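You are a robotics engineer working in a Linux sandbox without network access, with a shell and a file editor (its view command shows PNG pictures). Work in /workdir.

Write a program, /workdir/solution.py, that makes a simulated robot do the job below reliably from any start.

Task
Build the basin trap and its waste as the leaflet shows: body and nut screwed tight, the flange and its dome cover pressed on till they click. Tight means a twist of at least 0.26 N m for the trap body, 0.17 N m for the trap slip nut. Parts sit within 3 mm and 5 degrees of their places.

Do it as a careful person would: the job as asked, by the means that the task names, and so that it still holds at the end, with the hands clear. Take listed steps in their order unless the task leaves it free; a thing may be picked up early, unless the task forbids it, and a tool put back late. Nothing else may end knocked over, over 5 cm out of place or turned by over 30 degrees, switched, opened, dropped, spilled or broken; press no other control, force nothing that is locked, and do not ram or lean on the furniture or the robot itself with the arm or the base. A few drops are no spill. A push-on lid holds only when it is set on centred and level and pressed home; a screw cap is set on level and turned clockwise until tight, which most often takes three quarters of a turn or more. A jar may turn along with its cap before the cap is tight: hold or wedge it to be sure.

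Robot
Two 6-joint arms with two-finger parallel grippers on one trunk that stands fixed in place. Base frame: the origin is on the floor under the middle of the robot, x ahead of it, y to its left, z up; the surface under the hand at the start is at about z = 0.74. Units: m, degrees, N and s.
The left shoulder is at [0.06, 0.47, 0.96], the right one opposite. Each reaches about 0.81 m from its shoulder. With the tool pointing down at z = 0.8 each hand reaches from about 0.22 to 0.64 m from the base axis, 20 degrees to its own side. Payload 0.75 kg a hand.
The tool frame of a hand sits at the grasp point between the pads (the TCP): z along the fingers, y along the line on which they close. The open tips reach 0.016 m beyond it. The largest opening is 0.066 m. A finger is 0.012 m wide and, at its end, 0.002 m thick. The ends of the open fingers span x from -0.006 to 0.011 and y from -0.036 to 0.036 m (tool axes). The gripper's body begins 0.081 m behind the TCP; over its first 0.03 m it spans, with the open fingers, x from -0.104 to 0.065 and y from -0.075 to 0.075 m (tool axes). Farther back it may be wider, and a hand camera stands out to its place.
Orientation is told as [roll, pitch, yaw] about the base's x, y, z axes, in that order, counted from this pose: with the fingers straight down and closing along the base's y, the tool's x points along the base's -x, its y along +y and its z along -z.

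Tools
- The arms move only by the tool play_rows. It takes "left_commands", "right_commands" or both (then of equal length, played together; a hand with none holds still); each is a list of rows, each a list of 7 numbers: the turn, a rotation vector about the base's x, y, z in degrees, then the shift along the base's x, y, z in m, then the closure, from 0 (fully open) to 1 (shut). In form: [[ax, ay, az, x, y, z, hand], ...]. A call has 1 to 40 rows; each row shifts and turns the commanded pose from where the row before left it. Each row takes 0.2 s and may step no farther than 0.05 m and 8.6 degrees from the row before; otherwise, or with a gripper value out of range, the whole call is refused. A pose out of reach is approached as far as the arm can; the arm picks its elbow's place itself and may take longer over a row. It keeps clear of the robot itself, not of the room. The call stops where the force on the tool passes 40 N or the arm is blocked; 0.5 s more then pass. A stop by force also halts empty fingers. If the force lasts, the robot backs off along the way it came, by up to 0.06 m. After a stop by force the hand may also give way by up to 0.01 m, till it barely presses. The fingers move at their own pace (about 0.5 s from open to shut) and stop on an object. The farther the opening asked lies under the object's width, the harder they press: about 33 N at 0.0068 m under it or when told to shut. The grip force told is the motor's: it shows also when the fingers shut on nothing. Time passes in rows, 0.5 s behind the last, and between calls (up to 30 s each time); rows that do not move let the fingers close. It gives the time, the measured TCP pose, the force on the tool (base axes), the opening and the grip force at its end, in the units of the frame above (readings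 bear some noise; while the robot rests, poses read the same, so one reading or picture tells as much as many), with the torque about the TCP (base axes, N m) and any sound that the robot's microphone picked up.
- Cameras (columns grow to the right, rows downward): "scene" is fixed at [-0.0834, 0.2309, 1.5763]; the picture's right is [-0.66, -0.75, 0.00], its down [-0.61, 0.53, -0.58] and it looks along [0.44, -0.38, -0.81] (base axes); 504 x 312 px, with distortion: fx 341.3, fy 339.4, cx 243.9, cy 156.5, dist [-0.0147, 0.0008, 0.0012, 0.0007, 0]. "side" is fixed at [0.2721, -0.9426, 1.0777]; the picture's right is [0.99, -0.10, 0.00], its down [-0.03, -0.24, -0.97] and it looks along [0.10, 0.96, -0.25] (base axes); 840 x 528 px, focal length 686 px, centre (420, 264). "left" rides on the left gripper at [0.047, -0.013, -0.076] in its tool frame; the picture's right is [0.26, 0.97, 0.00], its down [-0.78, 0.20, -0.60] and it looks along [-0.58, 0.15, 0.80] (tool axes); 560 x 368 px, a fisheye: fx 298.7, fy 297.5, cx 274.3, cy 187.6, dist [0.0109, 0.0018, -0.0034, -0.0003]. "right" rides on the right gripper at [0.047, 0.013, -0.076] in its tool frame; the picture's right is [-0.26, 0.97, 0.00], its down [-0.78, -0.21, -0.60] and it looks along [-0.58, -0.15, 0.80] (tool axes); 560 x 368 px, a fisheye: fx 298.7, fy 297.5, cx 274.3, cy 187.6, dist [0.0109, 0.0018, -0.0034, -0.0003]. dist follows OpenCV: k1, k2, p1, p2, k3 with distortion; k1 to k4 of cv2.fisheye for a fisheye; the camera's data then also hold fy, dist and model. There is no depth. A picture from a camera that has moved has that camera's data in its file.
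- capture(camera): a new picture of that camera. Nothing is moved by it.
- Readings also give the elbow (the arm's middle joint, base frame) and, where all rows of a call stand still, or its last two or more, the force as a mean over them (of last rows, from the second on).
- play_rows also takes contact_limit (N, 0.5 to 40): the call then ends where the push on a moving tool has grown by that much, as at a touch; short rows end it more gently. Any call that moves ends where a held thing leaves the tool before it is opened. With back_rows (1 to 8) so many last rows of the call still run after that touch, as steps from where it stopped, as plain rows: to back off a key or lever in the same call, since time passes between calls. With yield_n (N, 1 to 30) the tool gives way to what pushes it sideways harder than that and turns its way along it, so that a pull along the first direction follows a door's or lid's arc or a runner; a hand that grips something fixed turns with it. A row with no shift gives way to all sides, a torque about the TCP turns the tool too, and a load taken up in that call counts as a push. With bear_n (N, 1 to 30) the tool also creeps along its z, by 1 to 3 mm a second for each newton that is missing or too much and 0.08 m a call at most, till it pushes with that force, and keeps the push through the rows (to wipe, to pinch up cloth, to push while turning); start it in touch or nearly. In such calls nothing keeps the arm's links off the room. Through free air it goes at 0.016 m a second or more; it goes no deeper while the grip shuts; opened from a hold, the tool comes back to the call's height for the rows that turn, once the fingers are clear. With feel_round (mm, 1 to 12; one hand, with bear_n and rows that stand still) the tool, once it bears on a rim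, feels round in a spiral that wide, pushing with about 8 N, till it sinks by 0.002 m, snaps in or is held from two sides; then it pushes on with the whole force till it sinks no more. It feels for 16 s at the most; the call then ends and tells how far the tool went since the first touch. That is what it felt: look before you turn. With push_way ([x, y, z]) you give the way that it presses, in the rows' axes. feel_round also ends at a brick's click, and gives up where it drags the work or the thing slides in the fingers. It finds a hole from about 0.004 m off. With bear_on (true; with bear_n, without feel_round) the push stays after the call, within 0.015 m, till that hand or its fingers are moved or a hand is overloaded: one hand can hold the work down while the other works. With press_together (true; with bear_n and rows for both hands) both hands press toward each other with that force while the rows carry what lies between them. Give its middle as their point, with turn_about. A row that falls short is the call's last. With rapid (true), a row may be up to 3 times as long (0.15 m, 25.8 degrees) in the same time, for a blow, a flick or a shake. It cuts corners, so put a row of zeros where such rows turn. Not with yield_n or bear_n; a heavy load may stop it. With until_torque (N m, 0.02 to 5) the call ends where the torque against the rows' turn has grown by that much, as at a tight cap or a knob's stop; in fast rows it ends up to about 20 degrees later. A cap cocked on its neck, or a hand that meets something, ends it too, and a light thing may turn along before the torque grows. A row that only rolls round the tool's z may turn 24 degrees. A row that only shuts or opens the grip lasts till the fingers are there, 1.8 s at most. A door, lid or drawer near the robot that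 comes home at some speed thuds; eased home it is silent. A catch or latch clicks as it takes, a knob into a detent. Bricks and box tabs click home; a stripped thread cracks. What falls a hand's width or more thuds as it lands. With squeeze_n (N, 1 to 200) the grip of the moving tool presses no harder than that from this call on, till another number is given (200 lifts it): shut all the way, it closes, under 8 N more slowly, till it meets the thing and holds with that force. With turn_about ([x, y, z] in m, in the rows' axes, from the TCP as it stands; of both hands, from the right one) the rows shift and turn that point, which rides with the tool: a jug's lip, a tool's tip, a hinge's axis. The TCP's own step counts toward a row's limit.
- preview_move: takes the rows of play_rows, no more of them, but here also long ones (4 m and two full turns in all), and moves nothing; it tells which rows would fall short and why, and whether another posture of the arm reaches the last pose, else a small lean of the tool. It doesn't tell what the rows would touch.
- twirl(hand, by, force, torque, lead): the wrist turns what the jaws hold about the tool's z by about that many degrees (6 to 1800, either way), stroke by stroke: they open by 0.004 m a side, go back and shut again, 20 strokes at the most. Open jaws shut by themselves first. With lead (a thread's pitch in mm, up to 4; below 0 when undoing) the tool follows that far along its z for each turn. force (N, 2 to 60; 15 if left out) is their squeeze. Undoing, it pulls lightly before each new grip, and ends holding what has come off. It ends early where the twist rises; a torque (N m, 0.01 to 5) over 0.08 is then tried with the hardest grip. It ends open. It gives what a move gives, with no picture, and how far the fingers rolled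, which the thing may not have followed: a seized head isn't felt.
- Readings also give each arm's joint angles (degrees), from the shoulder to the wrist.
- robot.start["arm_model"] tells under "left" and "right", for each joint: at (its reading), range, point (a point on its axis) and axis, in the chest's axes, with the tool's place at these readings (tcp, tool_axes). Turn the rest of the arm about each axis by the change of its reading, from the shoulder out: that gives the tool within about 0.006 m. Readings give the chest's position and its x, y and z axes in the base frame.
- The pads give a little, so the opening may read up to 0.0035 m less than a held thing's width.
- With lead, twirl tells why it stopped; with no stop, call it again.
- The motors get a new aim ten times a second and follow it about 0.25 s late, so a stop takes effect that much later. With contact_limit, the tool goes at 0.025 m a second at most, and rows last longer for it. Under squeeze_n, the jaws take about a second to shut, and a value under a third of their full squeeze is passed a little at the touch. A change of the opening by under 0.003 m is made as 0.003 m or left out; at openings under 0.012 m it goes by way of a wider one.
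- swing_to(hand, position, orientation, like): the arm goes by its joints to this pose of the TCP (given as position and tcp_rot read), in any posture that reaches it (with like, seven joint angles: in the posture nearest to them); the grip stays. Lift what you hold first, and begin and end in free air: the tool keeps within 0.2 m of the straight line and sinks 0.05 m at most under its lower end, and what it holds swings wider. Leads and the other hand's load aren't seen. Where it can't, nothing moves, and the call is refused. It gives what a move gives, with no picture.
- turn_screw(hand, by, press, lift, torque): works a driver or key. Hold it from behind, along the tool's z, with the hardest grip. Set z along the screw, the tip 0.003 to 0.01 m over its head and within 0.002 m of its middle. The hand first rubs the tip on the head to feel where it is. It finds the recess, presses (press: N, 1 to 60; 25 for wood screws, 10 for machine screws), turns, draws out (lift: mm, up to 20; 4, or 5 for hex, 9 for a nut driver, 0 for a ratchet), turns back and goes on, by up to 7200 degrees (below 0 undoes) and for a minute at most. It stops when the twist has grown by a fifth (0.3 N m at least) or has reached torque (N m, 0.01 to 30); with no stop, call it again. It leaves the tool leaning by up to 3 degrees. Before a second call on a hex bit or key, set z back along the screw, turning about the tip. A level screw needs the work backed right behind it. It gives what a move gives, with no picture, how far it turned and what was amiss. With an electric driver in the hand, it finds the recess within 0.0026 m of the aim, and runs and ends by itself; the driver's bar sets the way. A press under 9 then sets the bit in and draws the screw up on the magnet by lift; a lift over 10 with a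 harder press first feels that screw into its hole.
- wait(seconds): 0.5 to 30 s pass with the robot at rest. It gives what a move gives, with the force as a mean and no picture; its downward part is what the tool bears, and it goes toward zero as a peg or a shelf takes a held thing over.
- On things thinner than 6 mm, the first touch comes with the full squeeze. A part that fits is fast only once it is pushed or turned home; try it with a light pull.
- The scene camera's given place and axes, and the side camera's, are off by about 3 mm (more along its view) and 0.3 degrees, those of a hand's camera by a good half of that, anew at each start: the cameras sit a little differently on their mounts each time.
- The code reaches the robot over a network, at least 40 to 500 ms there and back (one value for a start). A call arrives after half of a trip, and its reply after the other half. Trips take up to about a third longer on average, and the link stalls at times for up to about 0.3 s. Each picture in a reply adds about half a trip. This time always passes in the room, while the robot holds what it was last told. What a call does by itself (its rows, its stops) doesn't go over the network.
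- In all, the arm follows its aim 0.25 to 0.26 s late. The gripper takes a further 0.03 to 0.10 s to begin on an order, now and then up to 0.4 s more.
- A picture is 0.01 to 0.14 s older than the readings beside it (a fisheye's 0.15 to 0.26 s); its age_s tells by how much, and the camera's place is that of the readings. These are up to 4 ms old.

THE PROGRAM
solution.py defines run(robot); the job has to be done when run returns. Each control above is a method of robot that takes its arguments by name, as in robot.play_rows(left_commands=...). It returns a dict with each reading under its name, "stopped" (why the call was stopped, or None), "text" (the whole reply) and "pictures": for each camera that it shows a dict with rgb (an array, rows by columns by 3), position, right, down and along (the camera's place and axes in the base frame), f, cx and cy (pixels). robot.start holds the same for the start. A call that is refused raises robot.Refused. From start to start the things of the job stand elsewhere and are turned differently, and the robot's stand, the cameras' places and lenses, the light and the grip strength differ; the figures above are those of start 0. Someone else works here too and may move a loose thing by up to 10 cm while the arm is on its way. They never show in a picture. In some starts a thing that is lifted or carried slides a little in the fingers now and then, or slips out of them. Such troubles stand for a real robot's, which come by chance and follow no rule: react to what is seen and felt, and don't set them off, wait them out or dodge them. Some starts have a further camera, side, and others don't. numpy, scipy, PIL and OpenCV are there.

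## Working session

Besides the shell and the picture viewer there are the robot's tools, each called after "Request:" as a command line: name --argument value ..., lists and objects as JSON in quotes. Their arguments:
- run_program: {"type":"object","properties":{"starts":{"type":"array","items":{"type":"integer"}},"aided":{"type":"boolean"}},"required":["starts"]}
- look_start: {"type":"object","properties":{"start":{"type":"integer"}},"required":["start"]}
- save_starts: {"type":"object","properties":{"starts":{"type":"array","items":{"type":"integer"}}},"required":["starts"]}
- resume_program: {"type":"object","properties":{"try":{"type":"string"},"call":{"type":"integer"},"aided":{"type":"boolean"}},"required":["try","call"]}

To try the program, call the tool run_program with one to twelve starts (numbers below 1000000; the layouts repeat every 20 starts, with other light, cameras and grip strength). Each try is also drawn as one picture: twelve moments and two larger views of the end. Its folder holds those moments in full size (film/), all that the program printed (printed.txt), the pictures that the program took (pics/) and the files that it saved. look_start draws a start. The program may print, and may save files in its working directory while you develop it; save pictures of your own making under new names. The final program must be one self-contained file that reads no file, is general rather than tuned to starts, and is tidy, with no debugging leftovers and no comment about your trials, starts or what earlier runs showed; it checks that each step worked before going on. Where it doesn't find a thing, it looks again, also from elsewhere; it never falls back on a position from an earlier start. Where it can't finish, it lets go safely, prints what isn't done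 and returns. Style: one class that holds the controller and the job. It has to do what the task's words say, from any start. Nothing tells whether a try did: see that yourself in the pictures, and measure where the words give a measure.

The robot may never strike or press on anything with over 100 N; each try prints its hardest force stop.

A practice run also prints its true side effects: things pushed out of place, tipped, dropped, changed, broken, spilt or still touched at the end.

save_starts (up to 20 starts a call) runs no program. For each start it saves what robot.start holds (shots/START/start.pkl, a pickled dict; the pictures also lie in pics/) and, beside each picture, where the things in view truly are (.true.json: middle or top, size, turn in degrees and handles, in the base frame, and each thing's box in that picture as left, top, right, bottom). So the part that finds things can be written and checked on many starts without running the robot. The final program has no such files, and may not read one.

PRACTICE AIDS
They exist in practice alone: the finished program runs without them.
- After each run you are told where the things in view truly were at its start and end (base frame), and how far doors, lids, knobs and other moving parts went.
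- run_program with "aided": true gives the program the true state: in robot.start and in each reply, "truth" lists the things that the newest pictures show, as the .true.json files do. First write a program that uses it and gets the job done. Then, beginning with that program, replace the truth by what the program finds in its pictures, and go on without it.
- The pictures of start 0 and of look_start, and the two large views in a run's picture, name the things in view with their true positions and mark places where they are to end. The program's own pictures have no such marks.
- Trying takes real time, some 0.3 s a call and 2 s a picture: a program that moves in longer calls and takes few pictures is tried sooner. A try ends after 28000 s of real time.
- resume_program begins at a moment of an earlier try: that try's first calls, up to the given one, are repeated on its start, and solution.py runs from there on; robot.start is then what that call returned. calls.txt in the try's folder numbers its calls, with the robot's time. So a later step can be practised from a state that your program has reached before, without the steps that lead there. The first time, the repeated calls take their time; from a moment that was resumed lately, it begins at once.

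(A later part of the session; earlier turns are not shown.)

```bash
cd /workdir && cat src/d_shapes.py src/e_fitting.py
```

```text
# ------------------------------------------------------------------ shapes

def lathe(tubes, rims=(), frame=np.eye(4)):
    """A round piece, given in mm: tubes as (bore, radius, foot, top), visible rims as (radius, height)."""
    return SimpleNamespace(tubes=np.array(tubes) * MM, rims=np.reshape(rims, (-1, 2)) * MM, frame=frame)


# Each part's frame lies in the middle of its foot, with z up as the part is built in.
SHAPES = {
    "bowl": [lathe([(0, 28.2, 0, 4), (21.1, 28.2, 4, 36.5), (21.1, 24.5, 36.5, 50)],
                   [(21.1, 50), (24.6, 49.9), (28.1, 36.5), (27.9, 0.7)])],
    "seal": [lathe([(24.7, 28.6, 0, 4)], [(24.9, 3.8), (28.5, 3.4), (24.8, 0.5), (28.3, 0.4)])],
    "body": [lathe([(24.7, 29.2, 0, 15), (17.6, 25.9, 15, 64), (17.6, 23.3, 64, 67), (17.6, 20.3, 67, 82)],
                   [(17.6, 81.9), (20.5, 81.9), (20, 68.3), (29.1, 15), (29.2, 0.3), (24.7, 0)]),
             lathe([(14.5, 17.9, 18, 39), (15.2, 21.6, 39, 55.5)], [(21.1, 39), (20.4, 55.4), (15.2, 55.6)],
                   pose([0, 0, 0.042], turn(Y * 90)))],
    "pipe": [lathe([(13.7, 16, 0, 105)], [(13.7, 105), (16, 105), (13.7, 0), (16, 0)])],
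    "washer": [lathe([(16.2, 19.3, 0, 3.5), (16.2, 20, 3.5, 7)], [(16.1, 7), (20.1, 6.8), (16.2, 0.3), (19, 0.2)])],
    "ring": [lathe([(16.3, 20.3, 0, 3)], [(16.3, 3), (20.3, 2.8), (16.3, 0), (20.3, 0.2)])],
    "nut": [lathe([(21, 25.5, 0, 21), (16.4, 24.4, 21, 24)], [(16.4, 24), (24.2, 24), (25.5, 0), (21, 0)])],
    "flange": [lathe([(16.3, 18.8, 0, 18), (13.7, 20, 18, 43), (15.9, 29.2, 43, 46)],
                     [(28.4, 45.9), (16, 46), (13.7, 43.2), (29, 43.2), (20.2, 18.3), (18.8, 0), (16.3, 0)])],
    "basket": [lathe([(0, 13, 0, 2), (11.6, 13, 2, 14), (0, 5.8, 2, 38)], [(13, 0.6), (13, 14), (11.6, 14), (5.5, 38.1)])],
    "dome": [lathe([(0, 25.9, 0, 8.3), (0, 20, 8.3, 12), (0, 10, 12, 15)], [(25.9, 8.3), (25.8, 0)])],
    "nest": [lathe([(29.5, 37, 0, 9)], [(29.5, 9), (37, 9), (37, 0)])],
    "stub": [lathe([(0, 22, 0, 10)], [(22, 10), (22, 0)])],
    "peg": [lathe([(0, 12, 0, 18)], [(12, 18), (12, 0)])],
    "long rails": [lathe([(0, 3.5, -32, 32)], frame=pose([0, y, 0.0035], turn(Y * 90))) for y in (-0.0145, 0.0145)],
    "short rails": [lathe([(0, 3.5, -24, 24)], frame=pose([0, y, 0.0035], turn(Y * 90))) for y in (-0.0105, 0.0105)],
}


def circle(count):
    turns = np.linspace(0, 2 * np.pi, count, endpoint=False)
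    return np.column_stack([np.cos(turns), np.sin(turns), 0 * turns])


def pieces(parts):
    """Each round piece of some parts, with its pose."""
    return [(piece, part.pose @ piece.frame) for part in parts for piece in part.pieces]


def edges_of(part, eye, spacing):
    """Points on a part's rims and on the sides of its walls as seen from an eye, and their ways along."""
    points, ways = [], []
    for piece, frame in pieces([part]):
        own_points, own_ways = [], []
        for radius, height in piece.rims:
            spokes = circle(int(6.3 * radius / spacing) + 4)
            own_points.append(spokes * radius + Z * height)
            own_ways.append(np.cross(Z, spokes))
        toward = carry(inverse(frame), eye) * [1, 1, 0]
        for _, radius, foot, top in piece.tubes:
            share = min(radius / np.linalg.norm(toward), 1)
            heights = np.arange(foot + spacing / 2, top - spacing / 2, spacing / np.sqrt(1.05 - share**2))
            for side in (-1, 1):
                spoke = share * unit(toward) + side * np.sqrt(1 - share**2) * np.cross(Z, unit(toward))
                own_points.append(spoke * radius + np.outer(heights, Z))
                own_ways.append(np.outer(heights * 0 + 1, Z))
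        points.append(carry(frame, np.vstack(own_points)))
        ways.append(np.vstack(own_ways) @ frame[:3, :3].T)
    return np.vstack(points), np.vstack(ways)


def hidden(points, eye, parts, skin=0.7 * MM):
    """Which points these parts hide from an eye."""
    result = np.zeros(len(points), bool)
    for piece, frame in pieces(parts):
        start = carry(inverse(frame), points)
        way = carry(inverse(frame), eye) - start + 1e-9
        bore, radius, foot, top = piece.tubes.T[..., None]
        ends = np.clip(np.sort([(foot + skin / 2 - start[:, 2]) / way[:, 2],
                                (top - skin / 2 - start[:, 2]) / way[:, 2]], 0), 0, 1)
        nearest = np.clip(-np.sum(start[:, :2] * way[:, :2], 1) / np.sum(way[:, :2]**2, 1), *ends)
        off = np.linalg.norm(start[:, :2] + np.array([*ends, nearest])[..., None] * way[:, :2], axis=-1)
        result |= ((ends[1] > ends[0]) & (off[2] < radius - skin) & (off.max(0) > bore + skin)).any(0)
    return result


def distance_to(points, parts):
    """Signed distance of points from the nearest of some parts, their bores counted as filled."""
    result = np.full(len(points), 1.0)
    for piece, frame in pieces(parts):
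        local = carry(inverse(frame), points)
        _, radius, foot, top = piece.tubes.T[..., None]
        out = np.hypot(local[:, 0], local[:, 1]) - radius
        over = np.maximum(foot - local[:, 2], local[:, 2] - top)
        apart = np.hypot(np.maximum(out, 0), np.maximum(over, 0)) + np.minimum(np.maximum(out, over), 0)
        result = np.minimum(result, apart.min(0))
    return result


def solid(points, part):
    """Which points, told in a part's own frame, lie in its walls."""
    result = np.zeros(len(points), bool)
    for piece in part.pieces:
        x, y, z = carry(inverse(piece.frame), points).T
        bore, radius, foot, top = piece.tubes.T[..., None]
        result |= ((np.hypot(x, y) > bore) & (np.hypot(x, y) < radius) & (z > foot) & (z < top)).any(0)
    return result


def new_part(name, place=np.eye(4), shape=None):
    """A part's record: its pose, its round pieces and points all over its outside."""
    shape = shape or SHAPES[name]
    skin = [carry(piece.frame, circle(16) * radius + Z * height)
            for piece in shape for _, radius, foot, top in piece.tubes
            for height in np.linspace(foot, top, int((top - foot) / 0.02) + 2)]
    return SimpleNamespace(name=name, pose=place, pieces=shape, skin=np.vstack(skin),
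                           height=shape[0].tubes[:, 3].max())


def joined(parts):
    """Several parts taken as one, in the frame of the first."""
    first = parts[0]
    return new_part(first.name, first.pose, [
        SimpleNamespace(tubes=piece.tubes, rims=piece.rims, frame=inverse(first.pose) @ frame)
        for piece, frame in pieces(parts)])


def move_along(parts, place):
    """Give the first of some parts a new pose, and take the others with it."""
    change = place @ np.linalg.inv(parts[0].pose)
    for part in parts:
        part.pose = change @ part.pose


def middle_of(part):
    return carry(part.pose, Z * part.height / 2)


def floor_under(points):
    """Height of the board or table under points."""
    return np.where(beyond_board(points) < 0.006, 0.0, TABLE)


def off_leaflet(points, leaflet):
    """Signed distance of points from the leaflet and its stand; the frame lies at its foot."""
    x, y, z = carry(inverse(leaflet), points).T
    return np.max([0.5 * (z - TABLE) - 0.866 * x, abs(y) - 0.215, z - 0.26], 0)


def off_platform(points):
    """Signed distance of points in the robot's frame from the slab that bears its arms."""
    return np.maximum(points[:, 0] - 0.215, points[:, 2] - 0.835)


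# ------------------------------------------------------------------ the gripper

# Cuts through a finger, in mm: z, from x, to x, and how far its inner and outer faces lie outside the gap.
FINGER = np.array([(16, -3, 10, 0, 2), (0, -8, 12, 1, 11), (-20, -17, 16, 2.5, 22), (-35, -23, 19, 3.5, 27),
                   (-45, -27, 25, 4, 29), (-52, -27, 26, 4.5, 29), (-72, -21, 17, 5, 28)]) * MM
# Its rail, motor, wrist and two cameras, as boxes between two corners.
HOUSING = np.array([[(-26, -77, -98), (18, 77, -72)], [(-42, -22, -135), (12, 22, -84)],
                    [(-42, -28, -215), (25, 28, -135)], [(-118, -32, -139), (-58, 32, -95)],
                    [(16, -24, -92), (65, 24, -70)]]) * MM


def finger_cuts(gap, side):
    """Corners of the cuts through one finger."""
    return np.stack([np.column_stack([FINGER[:, x], side * (gap / 2 + FINGER[:, y]), FINGER[:, 0]])
                     for x, y in ((1, 3), (2, 3), (2, 4), (1, 4))], 1)


def finger_mask(shot, tool, gap):
    """The pixels of a shot that a hand's fingers cover."""
    mask = np.zeros(shot.image.shape[:2], np.uint8)
    for side in (-1, 1):
        cuts = finger_cuts(gap, side)
        cuts = np.linspace(cuts, np.roll(cuts, 1, 1), 6).swapaxes(0, 1).reshape(len(cuts), -1, 3)
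        pixels = project(shot, carry(tool, cuts)).astype(np.int32)
        for pair in zip(pixels, pixels[1:]):
            cv2.fillConvexPoly(mask, cv2.convexHull(np.vstack(pair)), 1)
    return mask


def hand_cloud():
    """Points all over the shut hand, and for each the side to which it goes as the hand opens."""
    points, sides = [], []
    for side in (-1, 1):
        cuts = finger_cuts(0, side)
        cuts = np.linspace(cuts, np.roll(cuts, 1, 1), 3, endpoint=False)
        points.append(np.linspace(cuts[:, :-1], cuts[:, 1:], 3, endpoint=False).reshape(-1, 3))
        sides += [side] * len(points[-1])
    for low, high in HOUSING:
        grid = np.stack(np.meshgrid(*[np.linspace(a, b, int((b - a) / 0.025) + 2) for a, b in zip(low, high)]), -1)
        points.append(grid[((grid == low) | (grid == high)).any(-1)])
        sides += [0] * len(points[-1])
    return np.vstack(points), np.outer(sides, Y)


HAND_POINTS, HAND_SIDES = hand_cloud()
# Away from the fingertips the hand's shape is known less well, so it keeps more room there.
HAND_MARGIN = np.clip(-0.1 * HAND_POINTS[:, 2], 0, 0.008)


def hand_points(tool, gap):
    return carry(tool, HAND_POINTS + HAND_SIDES * gap / 2)


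# ------------------------------------------------------------------ fitting shapes to pictures

def prepare(shot, *other_hand):
    """Add to a shot the mask of the pixels that no finger covers, and the slopes of its colours."""
    fingers = finger_mask(shot, shot.tool, shot.gap)
    fingers |= (shot.image.max(-1) < 75) & (cv2.dilate(fingers, np.ones((17, 17))) > 0)
    if other_hand:
        fingers |= finger_mask(shot, *other_hand)
    shot.free = 1 - cv2.dilate(fingers, np.ones((7, 7)))
    shot.free[:2] = shot.free[-2:] = shot.free[:, :2] = shot.free[:, -2:] = 0
    shot.slopes = [cv2.Sobel(shot.image, -1, *order) * shot.free[..., None] / 8 for order in ((1, 0), (0, 1))]


def trace(part, shots, others, reach, spacing):
    """Edge strength across each visible edge point of a part, in half pixels up to the reach,
    and the pixels by which the point moves across for a nudge of the part."""
    strengths, motions = [np.zeros((0, 4 * reach + 1))], [np.zeros((0, 6))]
    for shot in shots:
        eye = shot.camera[:3, 3]
        points, ways = edges_of(part, eye, spacing * np.linalg.norm(eye - part.pose[:3, 3]) / shot.lens.focus[0])
        shown = (sample(shot.free, project(shot, points[None]))[0] > 0) & ~hidden(points, eye, [part, *others])
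        if shown.sum() < 8:
            continue
        points, ways = points[shown], ways[shown]
        pixels = project(shot, points)
        moved = (project(shot, points + 1e-4 * np.eye(3)[:, None]) - pixels) / 1e-4
        along = unit(np.einsum("nk,knp->np", ways, moved))
        across = along[:, ::-1] * [-1, 1]
        motion = np.sum(moved * across, -1).T
        motions.append(np.c_[motion, np.radians(np.cross(points - part.pose[:3, 3], motion))])
        probes = pixels[:, None] + np.arange(-reach, reach + 0.1, 0.5)[:, None] * across[:, None]
        by_x, by_y = (sample(slope, probes) for slope in shot.slopes)
        rise, stray = (np.linalg.norm(by_x * way[:, :1, None] + by_y * way[:, 1:, None], axis=-1)
                       for way in (across, along))
        strengths.append(np.maximum(rise - stray, 0))
    return np.vstack(strengths), np.vstack(motions)


def seek(part, shots, others, freedom, reach):
    """Try nudges within the freedom (a matrix of ranges) and take the one that lies on most edges."""
    strength, motion = trace(part, shots, others, reach, 7)
    if len(strength) < 12:
        return -1.0
    worth = (strength / (strength + 8)).astype(np.float32)
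    worth -= cv2.blur(worth, (21, 1))
    worth[:, [0, -1]] = 0
    rng, best = np.random.default_rng(0), np.zeros(freedom.shape[1])
    for scale, count in ((1, 900), (0.3, 300), (0.1, 200)):
        tries = best + scale * rng.uniform(-1, 1, (count, len(best))) * (np.arange(count) > 0)[:, None]
        at = np.clip(np.rint(2 * (reach + tries @ (motion @ freedom).T)), 0, 4 * reach).astype(int)
        scores = worth[np.arange(len(worth)), at].sum(1) / (len(worth) + 30) - 0.01 * np.mean(tries**2, 1)
        best = tries[scores.argmax()]
    part.pose = nudged(part.pose, freedom @ best)
    return scores.max()


def misses(part, shot, others, tolerance):
    """Pixels from a part's edges to the nearest seen ones, the weight of each, and its slopes."""
    strength, motion = trace(part, [shot], others, 4, 3)
    offsets = np.arange(-4, 4.1, 0.5)
    crest = (strength >= np.roll(strength, 1, 1)) & (strength >= np.roll(strength, -1, 1))
    choice = np.argmax(crest * strength / (strength + 15) * np.exp(-(offsets / tolerance)**2 / 4), 1)
    at, rise = peak(np.where(abs(np.arange(len(offsets)) - choice[:, None]) <= 1, strength, 0))
    miss = at / 2 - 4
    return miss, 0.5 * rise**2 / (rise**2 + 100) / (1 + (miss / tolerance)**2)**2, motion


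def polish(fits, shots, others, drift=0.0):
    """Draw the edges of some parts, given as (part, freedom), onto the nearest seen ones.
    The cameras after the first may be out of place by the drift."""
    parts = [part for part, _ in fits]
    starts, cameras = [part.pose for part in parts], [shot.camera for shot in shots]
    sizes = [freedom.shape[1] for _, freedom in fits] + [3] * len(shots)
    slots = np.split(np.arange(sum(sizes)), np.cumsum(sizes)[:-1])
    drifts, amount = drift * np.sign(np.arange(len(shots))), np.zeros(sum(sizes))
    for tolerance in (1.5, 1.0, 0.7, 0.6):
        normal, pull = 4 * np.eye(len(amount)), -4 * amount
        for ((part, freedom), own), (shot, spread, shared) in product(
                zip(fits, slots), zip(shots, drifts, slots[len(fits):])):
            miss, weight, motion = misses(part, shot, [*parts, *others], tolerance)
            slope = np.zeros((len(miss), len(amount)))
            slope[:, own], slope[:, shared] = motion @ freedom, -spread * motion[:, :3]
            normal += slope.T * weight @ slope
            pull += slope.T * weight @ miss
        amount += np.linalg.solve(normal, pull)
        for (part, freedom), start, own in zip(fits, starts, slots):
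            part.pose = nudged(start, freedom @ amount[own])
        for shot, camera, spread, shared in zip(shots, cameras, drifts, slots[len(fits):]):
            shot.camera = shifted(camera, spread * amount[shared])


def play_of(part, shifts, turns, axes=np.eye(3), centre=None):
    """Freedom to shift (mm) along some axes, and to turn about them through a centre."""
    lever = part.pose[:3, 3] - (middle_of(part) if centre is None else centre)
    columns = np.r_[np.c_[axes, np.radians(np.cross(axes.T, lever)).T], np.c_[0 * axes, axes]]
    ranges = np.r_[np.array(shifts) * MM, turns]
    return (columns * ranges)[:, ranges > 0]
```

```bash
cd /workdir && cat src/f_finding.py dev/harness.py exp/job.py dev/lib.py dev/view.py dev/calls.py dev/sub.py
```

```text
# ------------------------------------------------------------------ finding things on the table

GREY, BLACK, RED, BLUE, YELLOW, WOOD, CHROME = range(7)
HUES = {"seal": BLACK, "washer": RED, "ring": BLUE, "basket": YELLOW, "flange": CHROME, "dome": CHROME}
# How far a part's axis is tipped when it lies on its side.
LYING = {"bowl": 90, "body": 94, "pipe": 90, "nut": 90, "flange": 78, "basket": 100}
COMPACT = ("flange", "dome", "basket")
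CELL = 0.004
FIELD = np.stack(np.meshgrid(np.arange(-0.28, 0.34, CELL), np.arange(-0.54, 0.54, CELL),
                             np.arange(0.002, 0.116, CELL), indexing="ij"), -1)


def tints(image):
    """Red and blue against green, and brightness, all as logarithms."""
    red, green, blue = np.moveaxis(np.log(image + 8), -1, 0)
    return np.stack([red - green, blue - green, green], -1)


def white_balance(shots):
    """What tints a camera gives to a middle grey, judged by the board and the table."""
    spots = FIELD[::3, ::3, 0]
    colours = np.vstack([sample(shot.image, project(shot, spots)) for shot in shots])
    out = np.vstack([beyond_board(spots)] * len(shots))
    teal = np.median(tints(colours[is_teal(colours) & (out < 0)]), 0)
    wood = np.median(tints(colours[is_wood(colours) & (out > 0.01) & (out < 0.12)]), 0)
    return (teal + wood) / 2 + [0.11, 0.12, 0]


def hues_of(shot):
    """How much each pixel looks like each hue, from 0 to 1."""
    red, blue, light = np.moveaxis(tints(shot.image) - shot.balance, -1, 0)

    def above(value, limit, width):
        return np.clip(0.5 + (value - limit) / width, 0, 1)

    plain = above(red, -0.2, 0.1) * above(-red, -0.3, 0.1)
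    pale = plain * above(blue, -0.17, 0.08) * above(-blue, -0.2, 0.1)
    black = above(-light, 0.55, 0.4) * above(-abs(red), -0.3, 0.1)
    busy = cv2.GaussianBlur(abs(light - cv2.GaussianBlur(light, (0, 0), 3)), (0, 0), 2)
    chrome = above(busy, 0.045, 0.06) * above(red, -0.2, 0.15) * (1 - black)
    return np.stack([pale, black, above(red - abs(blue), 0.3, 0.3), above(blue, 0.2, 0.15), above(-blue, 0.7, 0.3),
                     plain * above(-blue, 0.17, 0.08), chrome], -1).astype(np.float32)


def hues_at(points, shots):
    """The mean hues that the shots show at a table of points."""
    sums = np.zeros((*points.shape[:2], CHROME + 2), np.float32)
    for shot in shots:
        hues = np.dstack([hues_of(shot), np.ones_like(shot.free)]) * shot.free[..., None]
        for first in range(0, len(points), 20):
            sums[first:first + 20] += sample(hues, project(shot, points[first:first + 20]))
    return sums[..., :-1] / (sums[..., -1:] + 0.3)


def find_leaflet(shots):
    """Pose of the middle of the leaflet's foot: paper lies inside its outline, wood before and beside it."""
    slope = np.array([0.5, 0, 0.866])
    rims = [(Y * y, slope, -X) for y in np.linspace(-0.2, 0.2, 9)]
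    rims += [(side * 0.21 * Y + slope * up, -side * Y, side * Y) for side in (-1, 1) for up in (0.01, 0.03, 0.06)]
    paper, bare = (np.array([rim[0] + TABLE * Z + reach * rim[way] for rim in rims for reach in (0.005, 0.02)])
                   for way in (1, 2))
    rng, best = np.random.default_rng(0), np.array([0.22, 0, 0])
    for scale in (1, 0.3, 0.1):
        tries = best + scale * rng.uniform(-1, 1, (1000, 3)) * [0.07, 0.25, 14]
        poses = [pose([x, y, 0], turn(Z * yaw)) for x, y, yaw in tries]
        grey = hues_at(np.array([carry(place, np.vstack([paper, bare])) for place in poses]), shots)[..., GREY]
        choice = np.argmax(grey[:, :len(paper)].mean(1) - grey[:, len(paper):].mean(1))
        best = tries[choice]
    return poses[choice]


def rested(part, rotation):
    """The pose in which a part so turned rests on the level zero, with its middle over the origin."""
    middle = rotation[:, 2] * part.height / 2
    return pose([-middle[0], -middle[1], -(part.skin @ rotation[2]).min()], rotation)


def stances(part):
    """The poses in which a part may stand, lean on the board's edge or lie."""
    spouted = len(part.pieces) > 1
    yaws = [turn(Z * yaw) for yaw in range(0, 360, 15)]
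    rotations = (yaws if spouted else yaws[:1]) + [turn(X * 180)] * (part.name in ("bowl", "nut", "flange"))
    if part.name in LYING:
        tips = [LYING[part.name], -LYING[part.name]][:1 + spouted]
        rotations += [yaw @ turn(X * tip) for tip in tips for yaw in yaws]
    if part.name in COMPACT:
        rotations += [yaw @ turn(X * 16) for yaw in yaws[::3]]
    poses = [rested(part, rotation) for rotation in rotations]
    return poses + [shifted(poses[0], Z * RAILS)] * int(part.height < 0.01)


def hull_of(shots, leaflet):
    """The hues that all shots agree on in each cell over the table, and where a thing may lie."""
    points = FIELD + Z * floor_under(FIELD)[..., None]
    hull = hues_at(points.reshape(len(points), -1, 3), shots).reshape(*points.shape[:3], -1)**2
    ground = points[:, :, 0]
    top = (hull[:, :, 0, WOOD] > 0.4) | (beyond_board(ground) < 0.02)
    labels = cv2.connectedComponents(cv2.erode(top.astype(np.uint8), np.ones((3, 3))))[1]
    table = labels == np.median(labels[beyond_board(ground) < 0])
    outline = cv2.convexHull(cv2.findNonZero(table.astype(np.uint8)))
    table = cv2.erode(cv2.fillConvexPoly(np.zeros(table.shape, np.uint8), outline, 1), np.ones((9, 9))) > 0
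    views = sum(sample(shot.free, project(shot, ground)) * (np.linalg.norm(ground - shot.camera[:3, 3], axis=-1) < 0.6)
                for shot in shots)
    return hull, table & (views > 1) & (off_leaflet(ground.reshape(-1, 3), leaflet).reshape(table.shape) > 0.01)


def filling(part):
    """Points in a part's walls, and points a little outside it, in its own frame."""
    cloud = np.random.default_rng(0).uniform(part.skin.min(0) - 0.01, part.skin.max(0) + 0.01, (6000, 3))
    depth = distance_to(cloud, [new_part(part.name, shape=part.pieces)])
    return cloud[solid(cloud, part)][:120], cloud[(depth > 0.004) & (depth < 0.009)][:120]


def guess_by_shape(part, filled, vacant):
    """The likeliest poses of a part: its hue fills it there, and ends round it."""
    cells = np.argwhere(vacant & (cv2.dilate(filled[..., 1:8].max(-1), np.ones((7, 7))) > 0.25))
    strides, values, poses = np.array([filled[0].size, filled.shape[2], 1]), filled.ravel(), stances(part)
    scores, fillings = np.zeros((len(poses), len(cells))), filling(part)
    for row, place in zip(scores, poses):
        for points, weight in zip(fillings, (1, -0.6)):
            steps = np.rint((carry(place, points) - FIELD[0, 0, 0] * Z) / CELL).astype(int)
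            steps = steps[(steps[:, 2] >= 0) & (steps[:, 2] < filled.shape[2])]
            row += weight * values.take((cells @ strides[:2])[:, None] + steps @ strides, mode="clip").mean(1)
    found, marks = [], np.array([place[:3, :3] @ [0.5 * (len(part.pieces) > 1), 0, 1] for place in poses])
    spots = FIELD[cells[:, 0], cells[:, 1], 0] * [1, 1, 0]
    while len(found) < 18 and scores.max(initial=0) > 0.06:
        row, cell = np.unravel_index(scores.argmax(), scores.shape)
        found.append(shifted(poses[row], spots[cell] + Z * floor_under(spots[cell])))
        near = np.linalg.norm(spots - spots[cell], axis=1) < (0.035 if part.height > 0.01 else 0.01)
        scores[np.ix_(np.linalg.norm(marks - marks[row], axis=1) < 0.6, near)] = -1
        scores[abs(marks[:, 2] - marks[row, 2]) < 0.5] -= 0.05 * near
    return found


def guess_by_spot(part, filled, vacant):
    """Every stance of a part at each of the spots where its hue is thickest."""
    layer = filled[..., 1:int(part.height / CELL)].mean(-1)
    blur = 0.65 * part.pieces[0].tubes[0, 1] / CELL
    heap = cv2.GaussianBlur(layer, (0, 0), blur) - cv2.GaussianBlur(layer, (0, 0), 2.5 * blur)
    peaks = vacant & (heap == cv2.dilate(heap, np.ones((7, 7))))
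    peaks &= heap > 0.3 * heap[peaks].max(initial=0.01)
    spots = FIELD[:, :, 0][peaks][np.argsort(-heap[peaks])[:4]] * [1, 1, 0]
    return [shifted(place, spot + Z * floor_under(spot)) for spot in spots for place in stances(part)]


def sliding(part, shift, twist):
    """Freedom to slide about on the table and to turn there."""
    round_and_upright = len(part.pieces) == 1 and abs(part.pose[2, 2]) > 0.999
    return play_of(part, [shift, shift, 0], [0, 0, 0 if round_and_upright else twist])


def tumbling(part, shift, tip):
    """Freedom to shift and to tip any way."""
    return play_of(part, [shift] * 3, [tip, tip, tip * (len(part.pieces) > 1)], part.pose[:3, :3])


def rests(part):
    """How a nearly upright part may rest where it is: level on the board, the rails or the table,
    or leaning over the board's edge."""
    middle, radius = middle_of(part) * [1, 1, 0], part.pieces[0].tubes[0, 1]
    out, outward = slopes(beyond_board, middle, [MM] * 3)
    out, level = out - BOARD_RIM, turn_onto(part.pose[:3, 2], Z) @ part.pose[:3, :3]
    foot_out = out - part.height / 8
    lean = np.degrees(np.arcsin(-TABLE / (radius + np.clip(foot_out, 0, radius))))
    options = [(out < 0.004, level, 0), (out < 0 and part.height < 0.01, level, RAILS), (out > radius - 0.006, level, TABLE),
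               (-0.006 < foot_out < radius + 0.006, turn(np.cross(Z, outward) * lean) @ level, TABLE)]
    return [shifted(rested(part, rotation), middle + Z * height) for possible, rotation, height in options if possible]


def come_to_rest(part, shots, others):
    """Fit a loose part freely, then as it may rest there, which is likelier; return the best fit's worth."""
    seek(part, shots, others, tumbling(part, 2, 8), 12)
    polish([(part, tumbling(part, 2, 5))], shots, others)
    upright = angle(part.pose[:3, 2], Z) < 45
    trials = [(agreement(part, shots, others) - upright * (0.12 if part.name == "dome" else 0.05), part.pose)]
    for part.pose in rests(part) * upright:
        seek(part, shots, others, sliding(part, 6, 3), 14)
        polish([(part, play_of(part, [2, 2, 0.5], [0, 0, 3 * (part.name == "body")]))], shots, others)
        trials.append((agreement(part, shots, others), part.pose))
    worth, part.pose = max(trials, key=lambda trial: trial[0])
    return worth


def nearest_shots(shots, point, count=6):
    """The nearest of the shots that have a point in view."""
    showing = [shot for shot in shots if sample(shot.free, project(shot, point[None, None])).any()]
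    return sorted(showing, key=lambda shot: np.linalg.norm(shot.camera[:3, 3] - point))[:count]


def agreement(part, shots, others):
    """How much better the part's edges lie on seen edges than they would by chance."""
    return seek(part, shots, others, sliding(part, 0.01, 0.01), 8)


def is_seen(part, shots, others):
    """Whether the shots show a part's edges, and its colour if it has one, where it is thought to be."""
    hue, shares = HUES.get(part.name, CHROME), []
    points = carry(part.pose, filling(part)[0])
    for shot in shots * (hue != CHROME):
        pixels = project(shot, points[None])
        shown = (sample(shot.free, pixels)[0] > 0) & ~hidden(points, shot.camera[:3, 3], others)
        shares.extend(sample(hues_of(shot), pixels)[0, shown, hue])
    return agreement(part, shots, others) > 0.05 and (len(shares) < 10 or np.mean(shares) > 0.25)


def find_part(part, shots, hull, vacant, others):
    """Fit a part from its likeliest poses, and return the results as (worth, pose), best first."""
    filled, trials, results = hull[..., HUES.get(part.name, GREY)], [], []
    for part.pose in (guess_by_spot if part.name in COMPACT else guess_by_shape)(part, filled, vacant):
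        near = nearest_shots(shots, middle_of(part))
        trials.append((seek(part, near, others, sliding(part, 10, 14), 16), part.pose, near))
    for _, part.pose, near in sorted(trials, key=lambda trial: -trial[0])[:7]:
        seek(part, near, others, tumbling(part, 4, 14), 12)
        worth, inside = come_to_rest(part, near, others), carry(part.pose, filling(part)[0])
        cells = np.rint((inside - FIELD[0, 0, 0] - np.outer(floor_under(inside), Z)) / CELL).astype(int)
        hue = filled[tuple(np.clip(cells, 0, np.array(filled.shape) - 1).T)].mean()
        overlap = np.mean(distance_to(inside, others) < -2 * MM)
        results.append((worth + 0.1 * hue + 0.02 * part.pose[2, 2] - 0.5 * overlap, part.pose))
    return sorted(results, key=lambda result: -result[0])


# ================================================================== dev harness (never in the final file)
import resource, pickle, time, base64, zlib, traceback
np.set_printoptions(precision=2, suppress=True, linewidth=220)
KEYS = {'bowl': 'bowl', 'seal': 'seal', 'pipe': 'pipe', 'washer': 'washer', 'slip ring': 'ring', 'basket': 'basket', 'body': 'body',
        'nut': 'nut', 'flange': 'flange', 'dome': 'dome', 'teal work board': 'board', 'leaflet': 'leaflet'}
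LOG = []
TRUTH = {}
def note_truth(r):
    for t in r.get('truth') or []:
        for k, n in KEYS.items():
            if k in t['name'] and (n != 'leaflet') == ('leaflet' not in t['name']): TRUTH[n] = t
class Spy:
    def __init__(s, robot, n=0):
        s._r = robot; s.start = robot.start; s.n = n; note_truth(robot.start)
        LOG.append(('start', {}, {}, n))
    def __getattr__(s, name):
        f = getattr(s._r, name)
        if name == 'Refused': return f
        def call(**kw):
            r = f(**kw); s.n += 1; note_truth(r)
            LOG.append((name, kw, {k: v for k, v in r.items() if k not in ('pictures', 'truth') and (k != 'text' or name != 'capture')}, s.n))
            if name == 'capture': s.png = cv2.imencode('.png', r['pictures'][kw['camera']]['rgb'])[1]
            else:
                snd = [l for l in r.get('text', '').split('\n') if any(w in l.lower() for w in ('sound', 'click', 'thud', 'heard', 'crack'))]
                if snd: print('   [%d] SOUND' % s.n, snd)
            return r
        return call
def board_frame():
    b = TRUTH['board']; return pose([*b['centre'][:2], 0.748], turn(Z * (b['yaw'] + 90)))
def true_at(n): return carry(inverse(board_frame()), TRUTH[n]['centre'])
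def tell(*names):
    for n in names:
        t = TRUTH.get(n)
        if t: print('     truth', n, true_at(n) * 1e3, 'yaw', t['yaw'], 'tilt', t['tilt'], 'z', (np.array(t['foot_top_z']) - .748) * 1e3)
SHOTS = []
RECENT = []
def keep(shot, tag='', png=None):
    shot.slim = dict(hand=shot.hand, q=shot.q, gap=shot.gap, lens=shot.lens, image=png, tag=tag, truth=dict(TRUTH)); SHOTS.append(shot.slim)
    RECENT.append(shot); sync(); del RECENT[:-14]
    if len(SHOTS) > 14: del RECENT[:-2]
    return shot
def sync():
    for sh in RECENT: sh.slim.update(tool=sh.tool, camera=sh.camera, balance=getattr(sh, 'balance', None))
def dump():
    sync(); pickle.dump(SHOTS, open('shots.pkl', 'wb')); pickle.dump(LOG, open('log.pkl', 'wb'))
def checkpoint(b, name):
    pickle.dump((b.robot.n, {k: v for k, v in vars(b).items() if k not in ('robot', 'reply')}, dict(TRUTH)), open('ck_%s.pkl' % name, 'wb'))
    print('checkpoint', name, 'call', b.robot.n)
def builder(robot, cls=None):
    cls = cls or TrapBuilder
    if CHECKPOINT is None: return cls(Spy(robot))
    n, state, truth = pickle.loads(zlib.decompress(base64.b85decode(CHECKPOINT)))
    TRUTH.update(truth); b = cls.__new__(cls); vars(b).update(state); b.robot = Spy(robot, n)
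    if 'left_position' in robot.start: b.read(robot.start)
    return b
def run(robot):
    t = time.process_time()
    try: experiment(robot)
    except Exception: print(traceback.format_exc()[-2500:]); print('.' * 1200); print(traceback.format_exc()[-200:])
    dump(); print('cpu', round(time.process_time() - t, 1), 'MB', resource.getrusage(resource.RUSAGE_SELF).ru_maxrss // 1024, 'calls', len(LOG), 'pictures', sum(l[0] == 'capture' for l in LOG))
# traced full job
def fmt(v): return np.round(np.asarray(v) * 1e3, 1).tolist()
def where(p): return '%s at %s tilt %.1f' % (p.name, fmt(p.pose[:3, 3]), angle(p.pose[:3, 2], Z))
def truth_of(n):
    t = TRUTH.get(n)
    return ' | true mid %s tilt %s z %s' % (np.round(true_at(n) * 1e3).tolist(), t['tilt'], np.round((np.array(t['foot_top_z']) - .748) * 1e3).tolist()) if t and 'board' in TRUTH else ''
_is_seen = is_seen
def is_seen(part, shots, others):
    r = _is_seen(part, shots, others); is_seen.last = (round(float(agreement(part, shots, others)), 3), bool(r)); return r
class T_(TrapBuilder):
    tag = ''
    def say(s, *a): print('[%d %.0fs]' % (s.robot.n, s.reply['time']), *a)
    def mark(s):
        sync()
        for sh in SHOTS[-2:]:
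            if s.robot.n - sh['n'] < 3: sh['drawn'] = {n: p.pose.copy() for n, p in s.parts.items()}
    def snap(s, arm):
        sh = TrapBuilder.snap(s, arm); keep(sh, str(s.step), s.robot.png); sh.slim.update(n=s.robot.n, drawn={n: p.pose.copy() for n, p in s.parts.items()}); return sh
    def survey(s):
        r = TrapBuilder.survey(s); sync(); return r
    def take_stock(s, *a):
        TrapBuilder.take_stock(s, *a)
        for p in s.parts.values(): s.say('stock', where(p), truth_of(p.name))
        s.stock_call = s.robot.n
    def find_loose_parts(s, shots):
        s.quiet = True; r = TrapBuilder.find_loose_parts(s, shots); s.quiet = False; s.say('doubts', fmt(r), 'found', len(s.parts)); return r
    def build_in(s, name):
        s.tries = getattr(s, 'tries', 0) + 1; checkpoint(s, '%02d_%s' % (s.tries, name)); s.say('=== STEP', name); TrapBuilder.build_in(s, name)
    def choose_site(s):
        r = TrapBuilder.choose_site(s); s.say('site', fmt(r), 'reach', s.reaches(r[None]).ravel(), 'in way', [p.name for p in s.in_the_way(r)]); return r
    def plan(s, part, places, *a):
        t = time.process_time(); r = TrapBuilder.plan(s, part, places, *a)
        s.say('plan', part.name, len(places), 'places ->', r and (r.arm.name, 'slant %.0f' % angle(r.grasp[:3, 2], -Z), 'lean %.0f' % angle(r.tool[:3, 2], -Z), 'cost %.0f' % r.cost, r.near[0].round().tolist()), 'cpu %.1f' % (time.process_time() - t)); return r
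    def refit(s, part, shots, shift):
        T = part.pose; r = TrapBuilder.refit(s, part, shots, shift); s.mark()
        if not getattr(s, 'quiet', 0): s.say('refit', where(part), 'moved', fmt(step_between(T, part.pose)[:3]), is_seen.last, truth_of(part.name))
        return r
    def close_on(s, arm, part):
        try: TrapBuilder.close_on(s, arm, part)
        finally: s.say('closed gap', fmt(arm.gap))
    def check_hold(s, arm, shot):
        H = arm.hold; TrapBuilder.check_hold(s, arm, shot); s.mark(); d = step_between(H, arm.hold)
        s.say('hold', arm.held.name, 'change', fmt(d[:3]), d[3:].round(1), 'agree %.2f' % agreement(arm.held, [shot], []), 'gap', fmt(arm.gap))
    def bring(s, arm, *a):
        r = TrapBuilder.bring(s, arm, *a); s.say('brought to', fmt(r[:3, 3]), 'q', arm.q.round()); return r
    def find_stack(s, shots, *a):
        T = s.stack[0].pose; r = TrapBuilder.find_stack(s, shots, *a); s.mark(); s.stack_note = 'stack moved %s agree %.2f' % (fmt((s.stack[0].pose - T)[:2, 3]), r); return r
    def sight(s, arm):
        TrapBuilder.sight(s, arm); s.mark(); p = arm.held; b = s.parts[RECIPES[s.step].onto]
        s.say('sight: off axis', fmt(p.pose[:2, 3] - s.on_axis(p.pose[2, 3])[:2]), 'z', fmt(p.pose[2, 3]), 'tilt', np.degrees(p.pose[:2, 2]).round(1), 'base tilt', np.degrees(b.pose[:2, 2]).round(1), s.stack_note)
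    def settle(s, arm, goal, within=.0005, tries=5):
        n = s.robot.n; TrapBuilder.settle(s, arm, goal, within, tries)
        if within < .0008: s.say('  settled', fmt(step_between(goal, s.tool(arm))[:3]), 'in', s.robot.n - n)
    def lower(s, arm, goal, most, *a):
        n = s.robot.n; s.pushed = 0
        try: TrapBuilder.lower(s, arm, goal, most, *a)
        finally: s.say('  lowered: left', fmt(step_between(goal, s.tool(arm))[:3]), 'in', s.robot.n - n, 'push', s.pushed, 'F', s.reply[arm.name + '_ft_force'])
    def steer(s, arm, path, free=True, push=np.zeros(3)):
        s.pushed = -push[2]; TrapBuilder.steer(s, arm, path, free, push)
        if hasattr(s, 'turning'): s.turning.append('%d:%.2f/%.1f/z%.1f' % (-push[2], s.reply[arm.name + '_torque'][2], abs(arm.aim[5] - arm.q[5]), s.tool(arm)[2, 3] * 1e3))
    def stroke(s, arm, part, tw):
        s.turning = []; q = arm.q[5]
        try: return TrapBuilder.stroke(s, arm, part, tw)
        finally: s.say('stroke', arm.name, 'q5 %.0f..%.0f' % (q, arm.q[5]), ' '.join(s.turning)); del s.turning
    def take_hold(s, part, arms):
        r = TrapBuilder.take_hold(s, part, arms); s.mark(); s.say('regrip', where(part), s.stack_note, truth_of(part.name)); return r
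    def inspect(s, arm, part):
        try: r = TrapBuilder.inspect(s, arm, part)
        finally: s.mark(); s.say('inspect', where(part), is_seen.last, s.stack_note, truth_of(part.name))
        s.say('  proud', fmt(r)); return r
    def view(s, arm, *w):
        r = TrapBuilder.view(s, arm, *w)
        if not r: s.say('no viewpoint', arm.name, fmt(w[0]))
        return r
    def dip(s, arm, point, target, depth):
        n = s.robot.n; TrapBuilder.dip(s, arm, point, target, depth); s.say('  dipped in', s.robot.n - n, 'off', fmt(carry(s.tool(arm), point) - target), 'F', s.reply[arm.name + '_ft_force'])
    def route(s, arm, goal, detours=0):
        r = TrapBuilder.route(s, arm, goal, detours)
        if detours: s.say('DETOUR', arm.name, r is not None, arm.q.round(), goal.round())
        return r
    def swing(s, arm, q):
        a = arm.q; TrapBuilder.swing(s, arm, q)
        if s.leaflet is not None: s.say('swing', arm.name, a.round(), q.round(), 'off', (arm.q - q).round(1))
    def work(s):
        s.setbacks = getattr(s, 'setbacks', -1) + 1
        if s.setbacks > MAX_SETBACKS: raise RuntimeError('too many setbacks')
        try:
            if s.resumed: s.resumed = False; return s.carry_on()
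            s.from_work = 1; checkpoint(s, 'work%d' % s.setbacks); s.from_work = 0; return TrapBuilder.work(s)
        except Setback as e:
            s.say('SETBACK', e, [f.name for f in traceback.extract_tb(e.__traceback__) if f.name not in ('steer', 'play')][-7:]); raise
MAX_SETBACKS = 6
def experiment(robot):
    b = builder(robot, T_); b.resumed = CHECKPOINT is not None and not getattr(b, 'from_work', 0); b.build(); b.say('finished', b.done)
    print('\n' * 1 + '.' * 1500); b.say('finished', len(b.done), 'setbacks', b.setbacks)
"""exec-able: loads src + helpers for offline work"""
import glob,sys,pickle,time
exec(''.join(open(f).read() for f in sorted(glob.glob('/workdir/src/*.py'))))
sys.path.insert(0,'/workdir/dev'); from cam0 import sheet
np.set_printoptions(precision=2,suppress=True,linewidth=220)
def rundir(n,s=None): return sorted(glob.glob('/workdir/runs/%03d_start%s'%(n,'*' if s is None else s)))[0]
def load_shots(n,s=None,a=-1,b=1e9):
    out=[]
    for d in pickle.load(open(rundir(n,s)+'/shots.pkl','rb')):
        if not a<=d.get('n',0)<=b: continue
        sh=SimpleNamespace(**d)
        if sh.image.ndim<3: sh.image=cv2.GaussianBlur(cv2.imdecode(sh.image,1).astype(np.float32),(0,0),.7)
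        sh.image=sh.image.astype(np.float32); out.append(sh)
    return out
def bgr(shot): return np.ascontiguousarray(np.clip(shot.image[...,::-1],0,255).astype(np.uint8))
def save(ims,cols,name='a'): cv2.imwrite('/workdir/v/%s.png'%name,sheet(ims,cols))
def text(im,t,at=(3,14),col=(0,255,255),s=.45): cv2.putText(im,str(t),at,0,s,(0,0,0),3); cv2.putText(im,str(t),at,0,s,col,1); return im
def overlay(s,parts,centre=None,w=160,size=400,col=(0,0,255),gamma=1,others=()):
    c=project(s,centre if centre is not None else carry(parts[0].pose,Z*SHAPES[parts[0].name][0].tubes[:,3].max()/2)); k=size/w
    im=cv2.resize(cv2.getRectSubPix(bgr(s),(w,w),tuple(map(float,np.clip(c,-500,1000)))),(size,size),interpolation=cv2.INTER_CUBIC); eye=s.camera[:3,3]
    im=(255*(im/255.)**gamma).astype(np.uint8)
    for p in parts:
        pts,_=edges_of(p,eye,4*np.linalg.norm(eye-p.pose[:3,3])/300); pts=pts[~hidden(pts,eye,[*parts,*others])]
        for u in (project(s,pts)-c)*k+(size-1)/2:
            if abs(u).max()<2000: cv2.circle(im,(int(u[0]*8),int(u[1]*8)),7,col if p.name!='washer' else (255,255,0),-1,cv2.LINE_AA,3)
    return im[::-1,::-1].copy()
def P(name,T): return new_part(name,T)
def truth_pose(truth,n):
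    b=truth['board']; B=inverse(pose([*b['centre'][:2],.748],turn(Z*(b['yaw']+90)))); t=truth[n]
    c=carry(B,t['centre']); R=turn(Z*(t['yaw']-b['yaw']-90))
    return pose(c-R@[0.013*(n=='body'),0,t['size'][2]/2],R)
def survey_of(l): return load_shots(28+(l>=10),20+l)
def state_of(l): return pickle.load(open(rundir(28+(l>=10),20+l)+'/ck_cal.pkl','rb'))
def centre_of(truth,n):
    b=truth['board']; return carry(inverse(pose([*b['centre'][:2],.748],turn(Z*(b['yaw']+90)))),truth[n]['centre'])
def builder_of(path):
    n,state,truth=pickle.load(open(path,'rb')); b=TrapBuilder.__new__(TrapBuilder); vars(b).update(state); b.truth=truth; return b
"""python dev/view.py RUN START from to [w] : overlays of the shots taken between two calls"""
exec(open('/workdir/dev/lib.py').read())
n,s,a,b=map(int,sys.argv[1:5]); w=int(sys.argv[5]) if len(sys.argv)>5 else 0
ims=[]
for sh in load_shots(n,s,a,b):
    parts=[P(k,T) for k,T in sh.drawn.items()]; sh.camera=getattr(sh,'cam_used',sh.camera)
    if w:
        c=sh.drawn.get(sh.tag); c=carry(c,Z*new_part(sh.tag).height/2) if c is not None else None
        im=overlay(sh,parts,c,w,420,gamma=.8)
    else:
        im=bgr(sh); eye=sh.camera[:3,3]
        for p in parts:
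            pts,_=edges_of(p,eye,4*np.linalg.norm(eye-p.pose[:3,3])/300); pts=pts[~hidden(pts,eye,parts)]
            for u in project(sh,pts):
                if abs(u).max()<2000: cv2.circle(im,(int(u[0]*8),int(u[1]*8)),5,(0,0,255) if p.name!='washer' else (255,255,0),-1,cv2.LINE_AA,3)
        im=im[::-1,::-1].copy()
    ims.append(text(im,'%d %s %s'%(sh.n,sh.hand,sh.tag)))
save(ims,(4 if len(ims)>6 else 3 if len(ims)>4 else 2) if w else 3 if len(ims)>4 else 2); print(len(ims))
exec(open('/workdir/dev/lib.py').read())
n,s,a,b=map(int,sys.argv[1:5]); L=pickle.load(open(rundir(n,s)+'/log.pkl','rb'))
for name,kw,r,k in L:
    if a<=k<=b and name=='play_rows':
        h='left' if 'left_commands' in kw else 'right'; R=np.array(kw[h+'_commands'])
        print(k,h[0],len(R),'cmd',R[:,3:6].sum(0)*1e3,R[:,:3].sum(0),'pos',np.array(r[h+'_position'])*1e3,'F',r[h+'_ft_force'],'T',r[h+'_torque'],'gap %.1f'%(r[h+'_finger_gap']*1e3),(r['stopped'] or '')[:20])
        if len(sys.argv)>5 and k==b: print(R[:,3:6]*1e3, r[h+'_joint angles'], r['text'][:600])
def sub(f,*pairs):
    f='/workdir/'+f; s=open(f).read()
    for a,b in pairs:
        assert s.count(a)==1,(f,a,s.count(a)); s=s.replace(a,b)
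    open(f,'w').write(s)
def cut(f,a,b,new):
    f='/workdir/'+f; s=open(f).read(); i=s.index(a); j=s.index(b,i) if b else len(s); open(f,'w').write(s[:i]+new+s[j:])
```

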